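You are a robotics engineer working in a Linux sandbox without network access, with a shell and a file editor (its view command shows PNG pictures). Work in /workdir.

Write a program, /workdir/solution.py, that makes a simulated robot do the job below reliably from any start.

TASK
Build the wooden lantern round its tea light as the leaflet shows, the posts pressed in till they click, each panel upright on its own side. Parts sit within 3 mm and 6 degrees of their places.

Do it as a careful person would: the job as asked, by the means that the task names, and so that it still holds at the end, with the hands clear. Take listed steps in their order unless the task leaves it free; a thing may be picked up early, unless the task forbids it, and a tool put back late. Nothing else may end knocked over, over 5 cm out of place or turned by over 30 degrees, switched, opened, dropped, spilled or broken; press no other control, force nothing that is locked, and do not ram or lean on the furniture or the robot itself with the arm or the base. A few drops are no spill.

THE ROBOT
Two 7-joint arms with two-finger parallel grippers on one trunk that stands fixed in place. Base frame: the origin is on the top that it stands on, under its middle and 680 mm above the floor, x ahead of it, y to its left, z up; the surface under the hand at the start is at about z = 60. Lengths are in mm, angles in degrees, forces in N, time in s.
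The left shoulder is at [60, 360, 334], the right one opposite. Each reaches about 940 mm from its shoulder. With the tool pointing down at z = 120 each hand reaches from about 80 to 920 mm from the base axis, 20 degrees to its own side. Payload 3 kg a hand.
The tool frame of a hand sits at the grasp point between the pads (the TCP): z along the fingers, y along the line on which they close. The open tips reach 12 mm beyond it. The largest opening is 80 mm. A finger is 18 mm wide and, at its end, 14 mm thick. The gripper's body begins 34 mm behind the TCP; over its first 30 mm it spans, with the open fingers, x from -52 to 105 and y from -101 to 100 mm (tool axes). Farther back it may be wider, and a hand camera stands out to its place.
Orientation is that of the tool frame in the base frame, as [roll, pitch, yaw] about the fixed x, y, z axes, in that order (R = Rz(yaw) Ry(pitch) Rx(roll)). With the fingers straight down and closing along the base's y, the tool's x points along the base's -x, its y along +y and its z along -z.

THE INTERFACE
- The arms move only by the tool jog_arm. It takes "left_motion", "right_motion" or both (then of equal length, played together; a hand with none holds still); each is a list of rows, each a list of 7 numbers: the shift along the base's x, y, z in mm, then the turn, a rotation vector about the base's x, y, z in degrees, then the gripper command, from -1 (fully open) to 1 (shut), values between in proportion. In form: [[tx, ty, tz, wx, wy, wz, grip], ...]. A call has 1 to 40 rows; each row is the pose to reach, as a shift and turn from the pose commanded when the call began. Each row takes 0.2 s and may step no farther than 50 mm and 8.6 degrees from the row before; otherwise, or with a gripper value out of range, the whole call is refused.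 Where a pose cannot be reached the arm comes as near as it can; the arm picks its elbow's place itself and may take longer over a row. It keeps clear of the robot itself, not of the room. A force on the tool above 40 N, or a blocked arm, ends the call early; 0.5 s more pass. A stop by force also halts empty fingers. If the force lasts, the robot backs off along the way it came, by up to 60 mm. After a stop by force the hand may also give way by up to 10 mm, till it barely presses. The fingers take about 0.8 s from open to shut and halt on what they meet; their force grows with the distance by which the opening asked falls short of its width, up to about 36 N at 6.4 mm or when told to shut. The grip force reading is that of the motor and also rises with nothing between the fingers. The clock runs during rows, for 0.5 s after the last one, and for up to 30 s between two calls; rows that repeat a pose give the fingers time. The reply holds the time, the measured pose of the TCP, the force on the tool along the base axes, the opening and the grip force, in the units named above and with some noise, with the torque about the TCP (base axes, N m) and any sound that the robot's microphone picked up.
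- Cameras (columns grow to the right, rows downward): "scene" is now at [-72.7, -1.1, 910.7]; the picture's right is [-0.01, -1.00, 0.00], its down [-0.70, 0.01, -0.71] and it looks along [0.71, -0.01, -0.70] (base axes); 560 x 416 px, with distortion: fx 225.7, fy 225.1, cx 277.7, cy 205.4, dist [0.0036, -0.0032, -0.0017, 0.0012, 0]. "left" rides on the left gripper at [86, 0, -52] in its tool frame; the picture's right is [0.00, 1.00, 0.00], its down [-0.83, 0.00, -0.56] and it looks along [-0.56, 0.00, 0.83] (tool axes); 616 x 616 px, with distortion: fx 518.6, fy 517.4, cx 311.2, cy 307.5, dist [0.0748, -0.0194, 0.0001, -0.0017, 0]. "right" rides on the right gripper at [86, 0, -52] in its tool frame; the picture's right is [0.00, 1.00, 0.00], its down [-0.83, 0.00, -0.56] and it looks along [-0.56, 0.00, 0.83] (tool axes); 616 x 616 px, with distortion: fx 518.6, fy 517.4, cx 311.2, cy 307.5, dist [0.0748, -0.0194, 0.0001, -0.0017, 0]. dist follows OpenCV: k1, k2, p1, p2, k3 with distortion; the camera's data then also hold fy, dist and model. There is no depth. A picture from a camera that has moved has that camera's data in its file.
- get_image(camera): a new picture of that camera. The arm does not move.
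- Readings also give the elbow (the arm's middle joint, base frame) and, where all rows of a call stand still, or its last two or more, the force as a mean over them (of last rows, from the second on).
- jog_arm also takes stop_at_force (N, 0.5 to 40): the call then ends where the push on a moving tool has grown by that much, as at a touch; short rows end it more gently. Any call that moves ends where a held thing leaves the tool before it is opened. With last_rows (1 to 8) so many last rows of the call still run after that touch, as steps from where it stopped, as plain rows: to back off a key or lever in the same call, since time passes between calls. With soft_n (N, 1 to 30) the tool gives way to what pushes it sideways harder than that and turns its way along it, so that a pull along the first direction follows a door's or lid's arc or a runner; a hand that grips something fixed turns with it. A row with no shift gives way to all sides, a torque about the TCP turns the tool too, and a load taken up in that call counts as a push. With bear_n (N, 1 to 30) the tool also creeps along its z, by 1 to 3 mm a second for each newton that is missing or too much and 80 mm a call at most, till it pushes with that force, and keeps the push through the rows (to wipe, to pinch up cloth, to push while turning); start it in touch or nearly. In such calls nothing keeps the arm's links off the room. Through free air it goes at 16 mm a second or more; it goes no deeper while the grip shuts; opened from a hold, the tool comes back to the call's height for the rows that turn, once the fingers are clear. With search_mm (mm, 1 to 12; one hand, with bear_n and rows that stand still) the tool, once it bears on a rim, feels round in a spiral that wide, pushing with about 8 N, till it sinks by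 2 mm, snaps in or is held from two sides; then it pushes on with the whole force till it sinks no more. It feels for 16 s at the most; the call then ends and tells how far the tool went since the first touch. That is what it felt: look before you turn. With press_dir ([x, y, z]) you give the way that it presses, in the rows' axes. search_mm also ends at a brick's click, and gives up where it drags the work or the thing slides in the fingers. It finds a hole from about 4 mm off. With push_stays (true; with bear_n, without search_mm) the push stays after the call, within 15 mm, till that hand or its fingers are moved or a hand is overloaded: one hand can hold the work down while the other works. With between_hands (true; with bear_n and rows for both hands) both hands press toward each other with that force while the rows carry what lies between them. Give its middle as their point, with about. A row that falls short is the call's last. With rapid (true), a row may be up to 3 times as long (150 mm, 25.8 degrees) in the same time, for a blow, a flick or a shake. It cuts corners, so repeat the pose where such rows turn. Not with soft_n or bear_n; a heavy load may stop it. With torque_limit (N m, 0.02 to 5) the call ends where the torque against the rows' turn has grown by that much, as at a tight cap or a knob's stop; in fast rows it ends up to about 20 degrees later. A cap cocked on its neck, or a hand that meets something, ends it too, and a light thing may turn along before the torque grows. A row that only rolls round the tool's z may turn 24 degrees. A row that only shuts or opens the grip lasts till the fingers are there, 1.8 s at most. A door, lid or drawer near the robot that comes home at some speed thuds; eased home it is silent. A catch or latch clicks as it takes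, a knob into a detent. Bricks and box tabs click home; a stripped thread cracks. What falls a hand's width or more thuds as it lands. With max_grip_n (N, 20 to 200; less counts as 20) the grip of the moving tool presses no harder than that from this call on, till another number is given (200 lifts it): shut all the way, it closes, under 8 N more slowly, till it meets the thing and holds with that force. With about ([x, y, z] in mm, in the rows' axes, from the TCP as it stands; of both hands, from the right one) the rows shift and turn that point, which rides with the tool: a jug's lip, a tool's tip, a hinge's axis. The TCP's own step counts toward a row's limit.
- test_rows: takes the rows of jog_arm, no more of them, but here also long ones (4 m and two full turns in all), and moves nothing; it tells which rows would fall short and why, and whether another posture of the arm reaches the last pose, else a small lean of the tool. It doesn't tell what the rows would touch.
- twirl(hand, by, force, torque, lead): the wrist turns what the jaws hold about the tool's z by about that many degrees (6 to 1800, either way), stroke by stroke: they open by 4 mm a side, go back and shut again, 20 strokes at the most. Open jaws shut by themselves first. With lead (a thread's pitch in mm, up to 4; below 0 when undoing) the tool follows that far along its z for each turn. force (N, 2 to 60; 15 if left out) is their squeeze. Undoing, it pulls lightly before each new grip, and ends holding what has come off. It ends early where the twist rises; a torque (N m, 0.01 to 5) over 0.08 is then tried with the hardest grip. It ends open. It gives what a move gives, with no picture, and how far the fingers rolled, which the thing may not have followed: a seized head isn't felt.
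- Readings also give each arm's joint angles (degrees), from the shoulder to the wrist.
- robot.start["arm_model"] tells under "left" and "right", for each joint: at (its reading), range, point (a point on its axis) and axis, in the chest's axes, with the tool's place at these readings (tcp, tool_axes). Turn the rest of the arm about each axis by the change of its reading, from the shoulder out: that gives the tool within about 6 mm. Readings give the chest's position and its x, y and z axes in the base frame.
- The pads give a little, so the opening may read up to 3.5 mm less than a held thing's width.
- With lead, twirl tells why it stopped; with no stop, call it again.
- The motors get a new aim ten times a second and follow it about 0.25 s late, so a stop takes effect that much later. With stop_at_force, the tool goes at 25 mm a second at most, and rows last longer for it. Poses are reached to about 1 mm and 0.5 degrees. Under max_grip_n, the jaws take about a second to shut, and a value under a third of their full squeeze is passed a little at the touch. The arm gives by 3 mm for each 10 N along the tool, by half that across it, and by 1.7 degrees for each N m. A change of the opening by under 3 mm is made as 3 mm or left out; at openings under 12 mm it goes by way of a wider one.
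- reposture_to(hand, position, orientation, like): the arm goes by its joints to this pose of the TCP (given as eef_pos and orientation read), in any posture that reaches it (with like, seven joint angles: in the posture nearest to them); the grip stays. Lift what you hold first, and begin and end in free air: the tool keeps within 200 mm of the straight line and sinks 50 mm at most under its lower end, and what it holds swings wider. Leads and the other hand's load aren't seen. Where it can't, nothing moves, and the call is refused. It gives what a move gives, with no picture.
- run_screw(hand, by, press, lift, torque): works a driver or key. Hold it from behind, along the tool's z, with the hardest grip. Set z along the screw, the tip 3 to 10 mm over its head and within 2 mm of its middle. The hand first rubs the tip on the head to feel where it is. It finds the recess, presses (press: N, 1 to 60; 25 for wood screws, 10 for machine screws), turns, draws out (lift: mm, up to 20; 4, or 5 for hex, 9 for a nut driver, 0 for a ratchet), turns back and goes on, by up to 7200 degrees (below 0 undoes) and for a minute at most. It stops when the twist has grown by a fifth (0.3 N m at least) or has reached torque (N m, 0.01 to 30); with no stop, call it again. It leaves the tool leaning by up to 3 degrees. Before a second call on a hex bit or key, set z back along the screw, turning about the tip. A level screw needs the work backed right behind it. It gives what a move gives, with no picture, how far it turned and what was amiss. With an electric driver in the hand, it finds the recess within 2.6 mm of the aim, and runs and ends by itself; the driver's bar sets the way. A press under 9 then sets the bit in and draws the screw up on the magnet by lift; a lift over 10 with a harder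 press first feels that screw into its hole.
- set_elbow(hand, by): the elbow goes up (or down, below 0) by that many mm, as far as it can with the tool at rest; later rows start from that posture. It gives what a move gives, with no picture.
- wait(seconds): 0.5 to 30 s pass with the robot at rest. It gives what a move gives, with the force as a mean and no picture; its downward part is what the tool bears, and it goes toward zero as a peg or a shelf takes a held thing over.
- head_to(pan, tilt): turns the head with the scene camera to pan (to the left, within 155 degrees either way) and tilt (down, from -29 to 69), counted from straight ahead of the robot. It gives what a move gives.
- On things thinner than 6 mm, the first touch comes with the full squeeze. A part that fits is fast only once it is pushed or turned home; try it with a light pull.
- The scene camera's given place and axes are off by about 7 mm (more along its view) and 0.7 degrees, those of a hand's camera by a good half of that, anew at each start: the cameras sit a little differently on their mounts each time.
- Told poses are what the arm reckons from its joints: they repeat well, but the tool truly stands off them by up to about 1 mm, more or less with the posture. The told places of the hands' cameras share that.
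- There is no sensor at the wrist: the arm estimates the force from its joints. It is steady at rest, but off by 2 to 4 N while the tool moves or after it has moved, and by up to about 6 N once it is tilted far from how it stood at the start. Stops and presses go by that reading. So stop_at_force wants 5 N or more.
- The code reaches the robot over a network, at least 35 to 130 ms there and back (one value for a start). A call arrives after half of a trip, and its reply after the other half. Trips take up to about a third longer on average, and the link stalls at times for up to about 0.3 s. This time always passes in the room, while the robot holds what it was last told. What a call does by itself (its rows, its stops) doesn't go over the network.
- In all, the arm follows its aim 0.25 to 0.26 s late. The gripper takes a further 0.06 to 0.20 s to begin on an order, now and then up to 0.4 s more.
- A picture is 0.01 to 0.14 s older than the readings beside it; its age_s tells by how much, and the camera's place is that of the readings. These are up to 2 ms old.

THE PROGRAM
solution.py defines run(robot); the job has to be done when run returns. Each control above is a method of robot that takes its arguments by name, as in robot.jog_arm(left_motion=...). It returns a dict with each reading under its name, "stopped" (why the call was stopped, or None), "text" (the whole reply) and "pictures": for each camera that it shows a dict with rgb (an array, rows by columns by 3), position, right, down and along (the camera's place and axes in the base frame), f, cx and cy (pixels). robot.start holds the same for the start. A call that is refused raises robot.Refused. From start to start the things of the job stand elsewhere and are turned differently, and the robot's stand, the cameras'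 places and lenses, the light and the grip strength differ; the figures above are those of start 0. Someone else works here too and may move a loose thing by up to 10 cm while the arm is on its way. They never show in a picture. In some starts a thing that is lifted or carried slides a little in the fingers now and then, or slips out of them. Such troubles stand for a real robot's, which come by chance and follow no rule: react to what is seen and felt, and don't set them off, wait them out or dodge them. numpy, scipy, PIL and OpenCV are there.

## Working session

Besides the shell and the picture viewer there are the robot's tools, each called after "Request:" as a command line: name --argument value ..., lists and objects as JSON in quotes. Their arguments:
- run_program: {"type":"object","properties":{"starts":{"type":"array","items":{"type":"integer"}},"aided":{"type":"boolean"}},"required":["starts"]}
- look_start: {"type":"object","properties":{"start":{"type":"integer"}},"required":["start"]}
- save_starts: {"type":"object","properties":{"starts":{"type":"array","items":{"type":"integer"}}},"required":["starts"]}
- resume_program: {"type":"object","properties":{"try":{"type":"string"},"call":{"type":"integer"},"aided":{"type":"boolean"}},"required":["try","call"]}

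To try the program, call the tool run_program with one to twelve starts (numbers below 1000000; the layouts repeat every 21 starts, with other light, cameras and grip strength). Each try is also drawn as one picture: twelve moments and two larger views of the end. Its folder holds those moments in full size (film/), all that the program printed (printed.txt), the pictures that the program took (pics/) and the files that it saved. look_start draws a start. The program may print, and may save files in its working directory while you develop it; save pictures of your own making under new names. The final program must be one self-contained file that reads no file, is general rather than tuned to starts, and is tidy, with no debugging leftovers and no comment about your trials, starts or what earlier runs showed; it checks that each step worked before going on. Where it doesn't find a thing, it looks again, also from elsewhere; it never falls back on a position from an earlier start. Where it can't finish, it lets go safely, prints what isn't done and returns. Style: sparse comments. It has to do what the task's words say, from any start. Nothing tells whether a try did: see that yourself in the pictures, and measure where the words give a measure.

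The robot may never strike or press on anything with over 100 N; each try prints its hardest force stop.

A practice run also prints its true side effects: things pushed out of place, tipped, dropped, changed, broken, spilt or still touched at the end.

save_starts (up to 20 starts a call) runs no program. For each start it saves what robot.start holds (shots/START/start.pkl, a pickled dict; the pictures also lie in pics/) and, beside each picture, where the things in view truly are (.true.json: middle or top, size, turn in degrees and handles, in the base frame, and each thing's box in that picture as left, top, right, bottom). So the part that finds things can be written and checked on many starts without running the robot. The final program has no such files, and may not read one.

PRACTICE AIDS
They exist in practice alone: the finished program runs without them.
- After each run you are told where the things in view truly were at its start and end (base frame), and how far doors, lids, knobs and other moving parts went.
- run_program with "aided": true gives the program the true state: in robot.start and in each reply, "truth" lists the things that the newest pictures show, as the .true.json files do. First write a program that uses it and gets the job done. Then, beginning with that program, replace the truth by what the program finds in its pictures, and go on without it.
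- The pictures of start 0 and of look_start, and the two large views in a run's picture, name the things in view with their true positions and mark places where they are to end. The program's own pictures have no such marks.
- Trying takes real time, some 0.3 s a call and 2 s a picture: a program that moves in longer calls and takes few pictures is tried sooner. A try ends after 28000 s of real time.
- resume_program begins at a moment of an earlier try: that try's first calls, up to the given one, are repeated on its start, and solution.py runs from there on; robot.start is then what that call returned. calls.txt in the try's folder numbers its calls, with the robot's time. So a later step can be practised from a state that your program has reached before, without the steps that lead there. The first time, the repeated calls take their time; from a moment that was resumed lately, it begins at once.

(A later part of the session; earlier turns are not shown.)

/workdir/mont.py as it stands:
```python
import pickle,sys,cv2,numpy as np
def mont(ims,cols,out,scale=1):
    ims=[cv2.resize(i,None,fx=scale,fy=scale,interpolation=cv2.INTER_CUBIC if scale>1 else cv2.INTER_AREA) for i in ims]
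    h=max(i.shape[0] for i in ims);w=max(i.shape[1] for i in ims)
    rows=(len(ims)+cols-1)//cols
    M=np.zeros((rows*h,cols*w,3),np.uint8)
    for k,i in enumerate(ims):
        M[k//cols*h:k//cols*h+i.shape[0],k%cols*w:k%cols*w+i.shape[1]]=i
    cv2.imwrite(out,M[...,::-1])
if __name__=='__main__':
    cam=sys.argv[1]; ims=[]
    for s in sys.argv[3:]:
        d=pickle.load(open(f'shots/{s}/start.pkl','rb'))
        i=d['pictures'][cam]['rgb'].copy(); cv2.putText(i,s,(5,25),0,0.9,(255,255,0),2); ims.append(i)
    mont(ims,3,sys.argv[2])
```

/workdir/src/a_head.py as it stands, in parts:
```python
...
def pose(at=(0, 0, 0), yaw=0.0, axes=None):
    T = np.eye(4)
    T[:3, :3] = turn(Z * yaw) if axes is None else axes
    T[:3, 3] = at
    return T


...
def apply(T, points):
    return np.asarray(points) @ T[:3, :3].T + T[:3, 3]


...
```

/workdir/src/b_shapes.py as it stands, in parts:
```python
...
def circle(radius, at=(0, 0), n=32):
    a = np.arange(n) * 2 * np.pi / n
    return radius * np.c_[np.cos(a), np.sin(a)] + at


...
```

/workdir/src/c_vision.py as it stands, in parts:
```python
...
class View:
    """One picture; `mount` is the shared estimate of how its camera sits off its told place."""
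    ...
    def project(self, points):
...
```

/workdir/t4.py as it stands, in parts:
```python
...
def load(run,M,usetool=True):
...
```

View /workdir/start0/pics/000_scene.png

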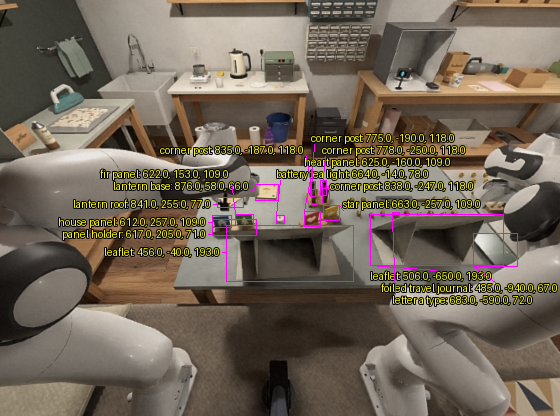

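```bash
cd /workdir && cat > sv.py <<'E'
import pickle,sys,cv2,numpy as np
from mont import mont
ims=[]
for s in sys.argv[3:]:
    LOG,r,st=pickle.load(open(f'runs/007_start{s}/survey.pkl','rb'))
    for k,(h,p,T,w,tr) in enumerate(LOG):
        i=p['rgb'][::-1,::-1].copy(); cv2.putText(i,f'{s} {h} {k}',(5,25),0,.9,(255,255,0),2); ims.append(i)
mont(ims,3,sys.argv[1],float(sys.argv[2]))
E
python sv.py v/a.png .8 0; python sv.py v/b.png .8 1; cat runs/007_start1/calls.txt; python - <<'E'
import pickle
LOG,r,st=pickle.load(open('/workdir/runs/007_start1/survey.pkl','rb'))
print(LOG[0][4]); print({k:v for k,v in LOG[0][1].items() if k!='rgb'}); print(r.keys()); print(st.keys())
E
```

```text
1 1.8 s jog_arm
2 4.4 s reposture_to
3 5.7 s reposture_to
4 5.8 s get_image
5 7.1 s reposture_to
6 7.1 s get_image
7 9.2 s reposture_to
8 9.2 s get_image
9 11.9 s reposture_to
10 14.9 s reposture_to
11 14.9 s get_image
12 16.3 s reposture_to
13 16.3 s get_image
14 18.3 s reposture_to
15 18.4 s get_image
16 21.1 s reposture_to
17 21.2 s get_image
[{'name': 'lantern base', 'centre': [176.0, -39.0, 6.0], 'size': [116.0, 116.0, 12.0], 'yaw': 126.0, 'tilt': 0, 'foot_top_z': [0.0, 12.0]}, {'name': 'battery tea light', 'centre': [409.0, -81.0, 18.0], 'size': [38.0, 38.0, 36.0], 'yaw': -34.0, 'tilt': 0, 'foot_top_z': [0.0, 36.0]}, {'name': 'fir panel', 'centre': [457.0, -185.0, 49.0], 'size': [73.0, 4.0, 89.0], 'yaw': -95.0, 'tilt': 0, 'foot_top_z': [4.0, 93.0]}, {'name': 'house panel', 'centre': [447.0, -289.0, 49.0], 'size': [73.0, 4.0, 89.0], 'yaw': -95.0, 'tilt': 0, 'foot_top_z': [4.0, 93.0]}, {'name': 'star panel', 'centre': [380.0, 178.0, 49.0], 'size': [73.0, 4.0, 89.0], 'yaw': -74.0, 'tilt': 0, 'foot_top_z': [4.0, 93.0]}, {'name': 'heart panel', 'centre': [409.0, 78.0, 49.0], 'size': [73.0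, 4.0, 89.0], 'yaw': -74.0, 'tilt': 0, 'foot_top_z': [4.0, 93.0]}, {'name': 'lantern roof', 'centre': [228.0, -218.0, 17.0], 'size': [116.0, 116.0, 34.0], 'yaw': -103.0, 'tilt': 0, 'foot_top_z': [0.0, 34.0]}, {'name': 'corner post', 'centre': [177.0, 159.0, 58.0], 'size': [18.0, 18.0, 106.0], 'yaw': -68.0, 'tilt': 0, 'foot_top_z': [5.0, 111.0]}, {'name': 'corner post', 'centre': [233.0, 182.0, 58.0], 'size': [18.0, 18.0, 106.0], 'yaw': -68.0, 'tilt': 0, 'foot_top_z': [5.0, 111.0]}, {'name': 'corner post', 'centre': [200.0, 104.0, 58.0], 'size': [18.0, 18.0, 106.0], 'yaw': -68.0, 'tilt': 0, 'foot_top_z': [5.0, 111.0]}, {'name': 'corner post', 'centre': [255.0, 126.0, 58.0], 'size': [18.0, 18.0, 106.0], 'yaw': -68.0, 'tilt': 0, 'foot_top_z': [5.0, 111.0]}, {'name': 'leaflet', 'centre': [614.0, -60.0, 133.0], 'size': [420.0, 193.0, 265.0], 'yaw': -90.0, 'tilt': 0, 'foot_top_z': [0.0, 265.0]}]
{'position': array([559.5, 169.9, 530. ]), 'right': array([ 7.0e-04,  1.0e+00, -2.1e-03]), 'down': array([9.116e-01, 2.000e-04, 4.111e-01]), 'along': array([ 0.4111, -0.0022, -0.9116]), 'f': 518.6, 'cx': 311.2, 'cy': 307.5, 'fy': 517.4, 'dist': array([ 0.0748, -0.0194,  0.0001, -0.0017,  0.    ]), 'model': 'radial', 'age_s': 0.044}
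dict_keys(['stopped', 'text', 'taken', 'truth', 'pictures'])
dict_keys(['stopped', 'text', 't', 'left_eef_pos', 'left_orientation', 'left_ft_force', 'left_ft_torque', 'left_width', 'left_finger_force', 'left_joint angles', 'left_elbow', 'right_eef_pos', 'right_orientation', 'right_ft_force', 'right_ft_torque', 'right_width', 'right_finger_force', 'right_joint angles', 'right_elbow', 'chest position', 'chest axes', 'head pan, tilt', 'truth', 'arm_model'])
```

View /workdir/v/a.png

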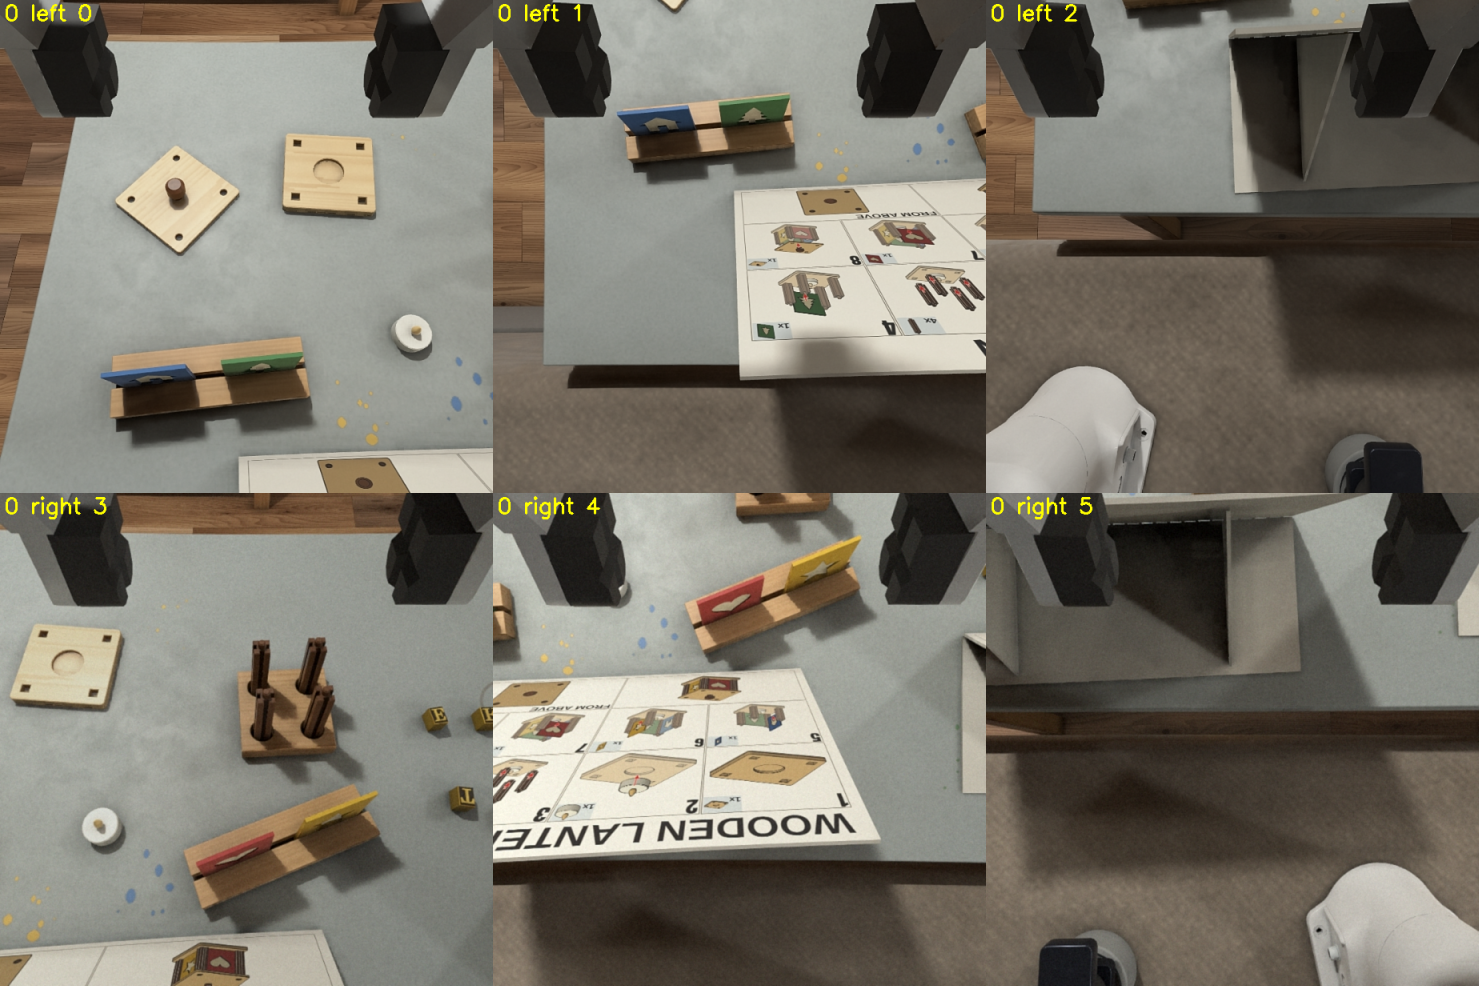

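View /workdir/v/b.png

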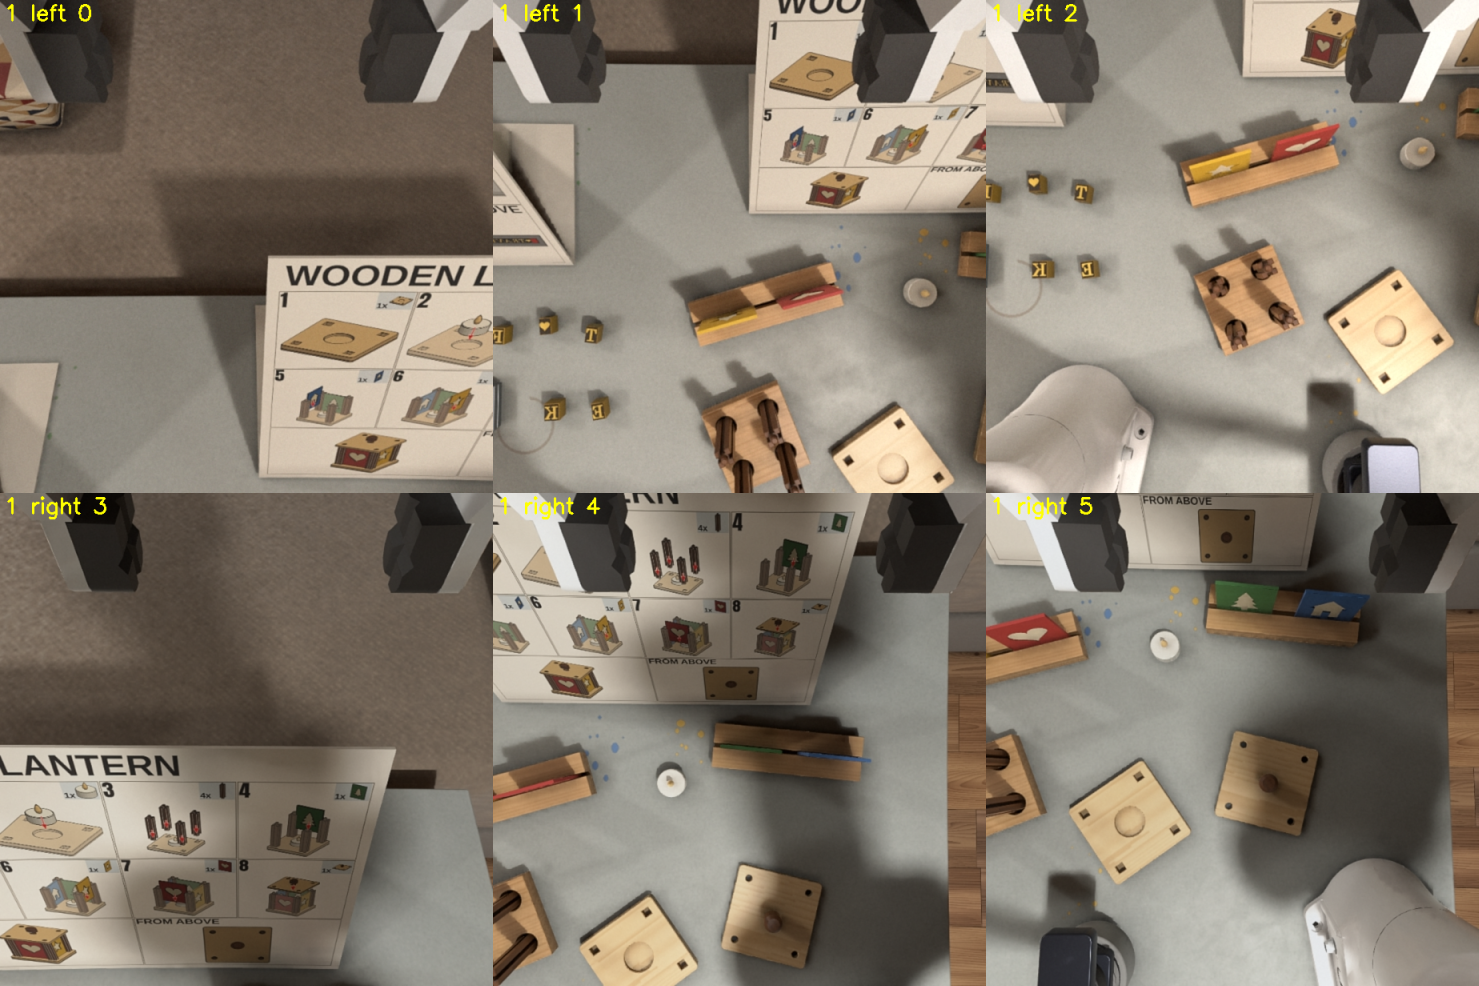

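```bash
cd /workdir && cat > col.py <<'E'
import pickle,sys,cv2,numpy as np,glob
from mont import mont
np.set_printoptions(precision=2,suppress=True,linewidth=170)
ims=[]
for s in [0,2,15,1,3,4,5,6,8,9,17,20]:
    LOG,r,st=pickle.load(open(f'runs/007_start{s}/survey.pkl','rb'))
    B=s in(0,2,15,17,20)
    for k in ([0,3] if B else [2,5]):
        ims.append(LOG[k][1]['rgb'][::-1,::-1].copy()); cv2.putText(ims[-1],f'{s}',(5,25),0,.9,(255,255,0),2)
mont(ims,6,'v/a.png',.5)
E
python col.py
```

```text
(no output)
```

View /workdir/v/a.png

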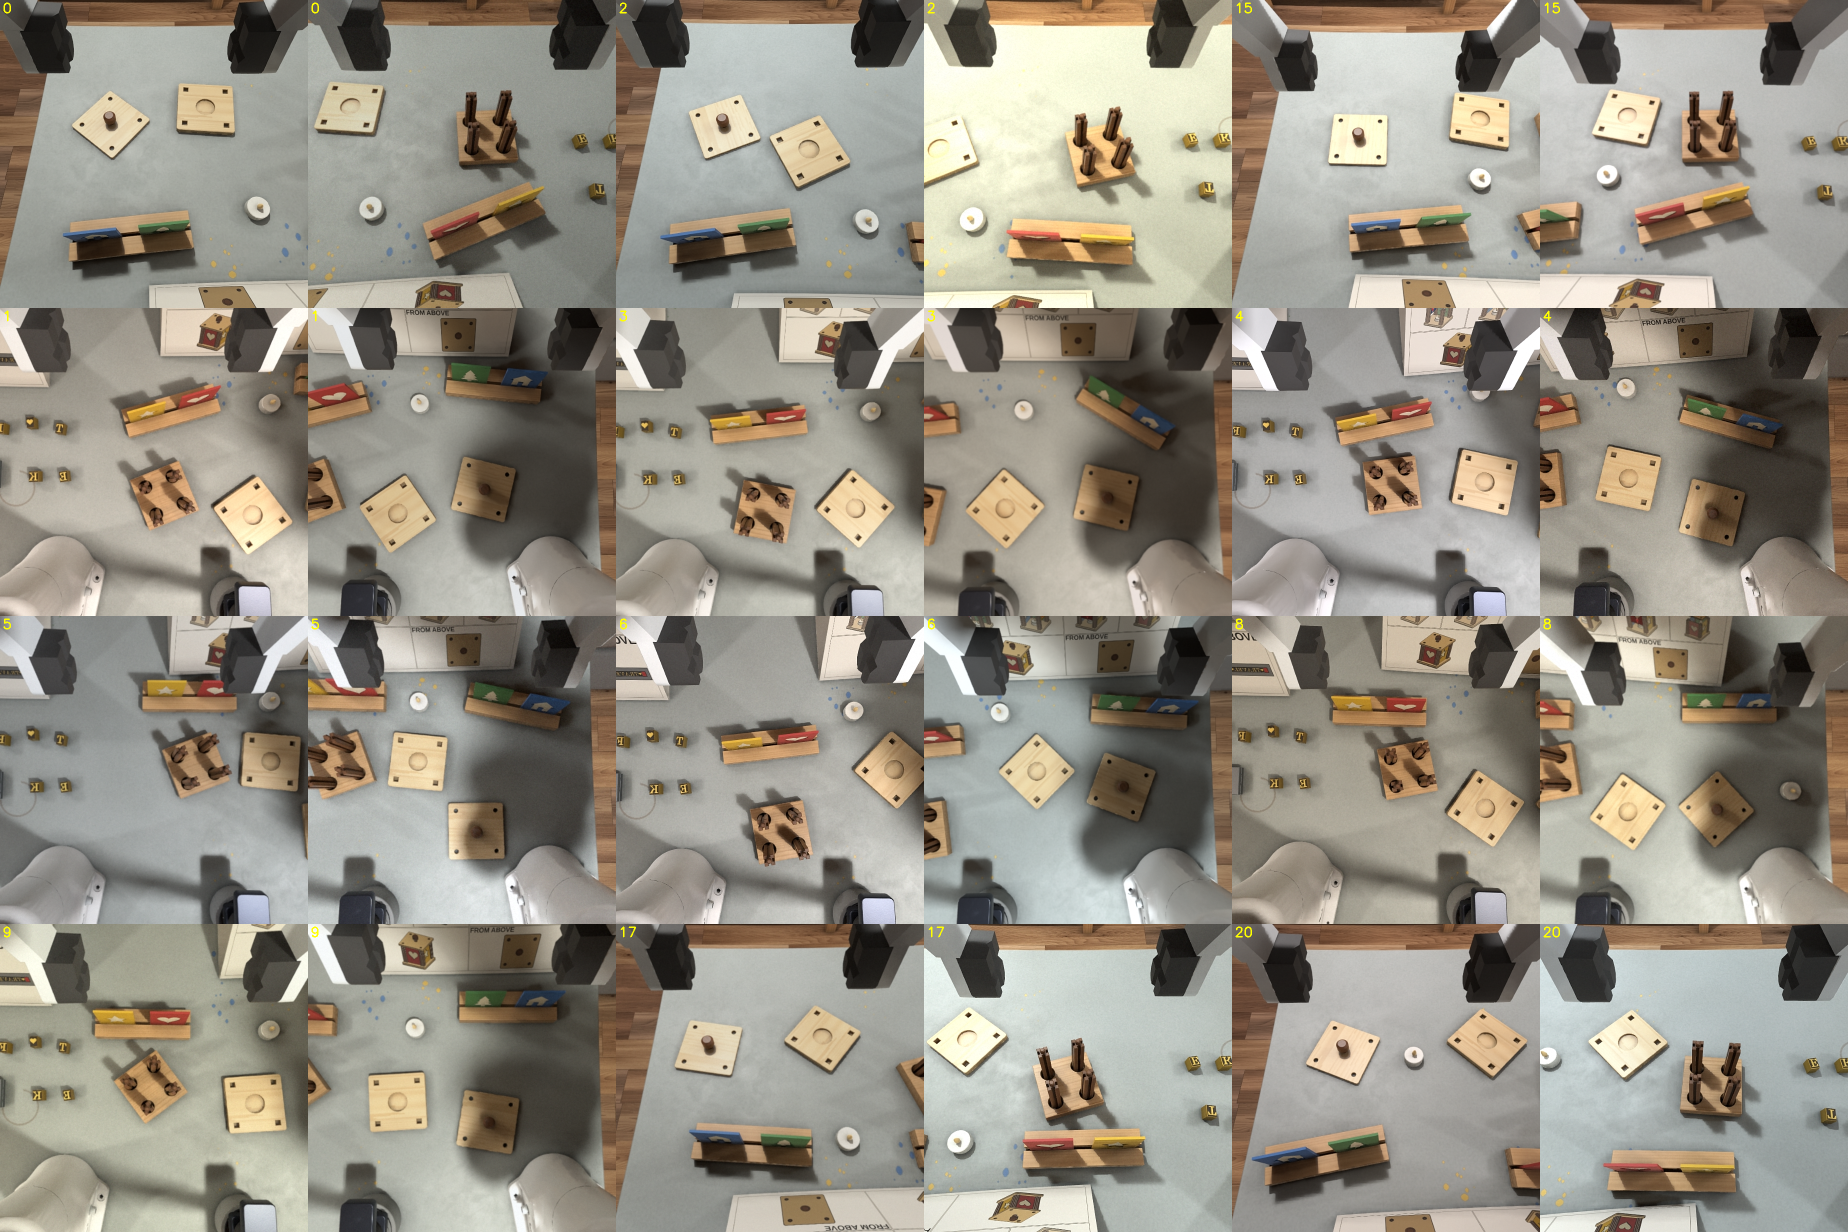

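```bash
cd /workdir && cat > col.py <<'E'
import pickle,sys,cv2,numpy as np,types
np.set_printoptions(precision=2,suppress=True,linewidth=190)
S=types.ModuleType('S'); exec(''.join(open(f'src/{f}.py').read() for f in ['a_head','b_shapes','c_vision']),S.__dict__)
D={}
def chroma(c):
    l=np.log(c+8); return np.stack([l[...,0]-l[...,1],l[...,2]-l[...,1]],-1)
for s in [0,2,15,1,3,4,5,6,8,9,17,20]:
    LOG,r,st=pickle.load(open(f'runs/007_start{s}/survey.pkl','rb'))
    B=s in(0,2,15,17,20)
    for h in S.HANDS:
        ims=[cv2.resize(p['rgb'],None,fx=.125,fy=.125,interpolation=cv2.INTER_AREA).astype(float) for hh,p,*_ in LOG if hh==h]
        c=np.concatenate([i[:60].reshape(-1,3) for i in ims]); c=c[(c.min(1)>60)&(c.max(1)<250)]; ch=chroma(c)
        H,xe,ye=np.histogram2d(*ch.T,bins=81,range=[[-.405,.405]]*2); H=cv2.GaussianBlur(H,(0,0),1.5); i,j=np.unravel_index(H.argmax(),H.shape); mode=np.array([i-40,j-40])*.01
        k=(0 if B else 2)+(3 if h=='right' else 0); _,p,T,w,tr=LOG[k]; v=S.View(p,np.zeros(6)); im=cv2.blur(v.image,(3,3))
        def at(P):
            px,ok=v.project(np.array(P,float)); ok&=px[:,1]<480; px=px[ok].round().astype(int); return np.median(im[px[:,1],px[:,0]],0) if len(px) else None
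        z=60 if B else 0
        tab=at([[x,y,z] for x in range(700 if B else 150,1000 if B else 450,20) for y in range(-300,300,20)]); t0=chroma(tab)
        print(s,h,'mode',mode,'table',t0,tab)
        for t in tr:
            T=S.pose([*t['centre'][:2],t['foot_top_z'][0]],t['yaw']); n=t['name']
            P={'lantern base':[[x,y,12] for x,y in S.circle(38)],'lantern roof':[[x,y,6] for x,y in S.circle(42)],'battery tea light':[[x,y,18] for x,y in S.circle(12)],
               'corner post':[[0,0,zz] for zz in range(40,95,5)],'panel holder':[[x,y,22] for x in range(-90,91,10) for y in(-20,20)]}.get(n)
            if n.endswith('panel'): P=[[x,0,zz] for x in(-28,-25,25,28) for zz in range(35,80,5)]
            if n=='leaflet' and abs(t['centre'][1])<400: P=[[x,-96.5+152*f,266*f] for x in range(-200,200,10) for f in(.05,.1,.15)]
            if P is None: continue
            c=at(S.apply(T,P))
            if c is not None: D.setdefault(n,[]).append(np.r_[chroma(c)-t0,np.log(c.mean()/tab.mean())])
for n,a in D.items(): print(n,len(a),*[np.percentile(np.array(a)[:,k],[0,15,50,85,100]) for k in range(3)])
E
python col.py
```

```text
0 left mode [-0.02 -0.04] table [-0.02 -0.06] [167.33 171.   160.22]
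0 right mode [-0.02 -0.05] table [-0.01 -0.05] [158.22 159.44 151.67]
2 left mode [-0.04 -0.02] table [-0.04 -0.04] [175.33 182.   174.67]
2 right mode [ 0.   -0.13] table [ 0.   -0.13] [248.11 248.11 217.67]
15 left mode [-0.01 -0.03] table [-0.01 -0.06] [206.5  209.33 197.33]
15 right mode [ 0.   -0.02] table [ 0.01 -0.02] [195.67 193.56 190.11]
1 left mode [ 0.03 -0.07] table [ 0.09 -0.14] [174.06 158.22 136.72]
1 right mode [ 0.   -0.05] table [ 0.04 -0.08] [149.28 143.39 131.11]
3 left mode [ 0.01 -0.07] table [ 0.05 -0.11] [164.56 155.83 138.72]
3 right mode [ 0.04 -0.08] table [ 0.06 -0.12] [160.67 151.44 134.11]
4 left mode [ 0.01 -0.01] table [ 0.06 -0.11] [168.67 158.   140.06]
4 right mode [ 0.03 -0.08] table [ 0.08 -0.11] [152.44 140.56 124.89]
5 left mode [-0.02 -0.01] table [ 0.03 -0.03] [152.11 147.06 143.06]
5 right mode [-0.02 -0.01] table [ 0.01 -0.08] [159.89 157.89 144.78]
6 left mode [ 0.01 -0.04] table [ 0.05 -0.06] [170.39 161.11 150.94]
6 right mode [-0.05 -0.01] table [-0.02 -0.05] [161.56 165.56 156.67]
8 left mode [ 0.03 -0.09] table [ 0.09 -0.13] [158.56 144.44 126.33]
8 right mode [ 0.   -0.07] table [ 0.04 -0.1 ] [177.22 170.67 152.89]
9 left mode [ 0.   -0.11] table [ 0.04 -0.15] [168.44 160.89 136.78]
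9 right mode [-0.01 -0.06] table [-0.   -0.09] [162.61 163.22 149.06]
17 left mode [-0.01 -0.04] table [-0.01 -0.05] [168.11 169.67 160.72]
17 right mode [-0.04 -0.03] table [-0.03 -0.03] [200.78 207.89 201.56]
20 left mode [ 0.01 -0.02] table [ 0.01 -0.04] [176.   173.67 166.89]
20 right mode [-0.05 -0.01] table [-0.05 -0.  ] [184.67 194.11 193.56]
lantern base 24 [0.   0.04 0.09 0.12 0.15] [-0.24 -0.19 -0.17 -0.11  0.02] [-0.19  0.08  0.22  0.28  0.34]
battery tea light 23 [-0.02 -0.01  0.02  0.04  0.09] [-0.08 -0.02  0.01  0.03  0.12] [-0.71 -0.2   0.25  0.34  0.43]
fir panel 13 [-0.33 -0.32 -0.26 -0.2  -0.16] [-0.42 -0.41 -0.39 -0.34 -0.33] [-1.12 -1.07 -0.94 -0.79 -0.7 ]
house panel 12 [-0.34 -0.3  -0.24 -0.16 -0.14] [0.25 0.29 0.33 0.37 0.42] [-1.26 -1.18 -1.06 -0.97 -0.76]
lantern roof 12 [0.01 0.08 0.18 0.22 0.22] [-0.28 -0.27 -0.23 -0.11 -0.1 ] [-0.86 -0.69 -0.48  0.23  0.24]
panel holder 10 [-0.26  0.2   0.22  0.24  0.24] [-0.31 -0.3  -0.27 -0.22 -0.21] [-0.48 -0.24 -0.18 -0.15 -0.1 ]
leaflet 10 [-0.    0.03  0.04  0.05  0.05] [-0.04 -0.03 -0.01 -0.01  0.02] [0.01 0.03 0.1  0.17 0.17]
star panel 13 [0.18 0.19 0.21 0.25 0.26] [-0.98 -0.9  -0.84 -0.65 -0.35] [-0.66 -0.54 -0.2  -0.14 -0.11]
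heart panel 20 [0.26 0.48 0.74 0.82 0.85] [-0.23 -0.13 -0.07 -0.04  0.07] [-0.91 -0.76 -0.52 -0.42 -0.2 ]
corner post 55 [0.24 0.27 0.32 0.39 0.57] [-0.54 -0.38 -0.25 -0.18 -0.09] [-2.9  -1.69 -1.12 -0.69 -0.52]
```

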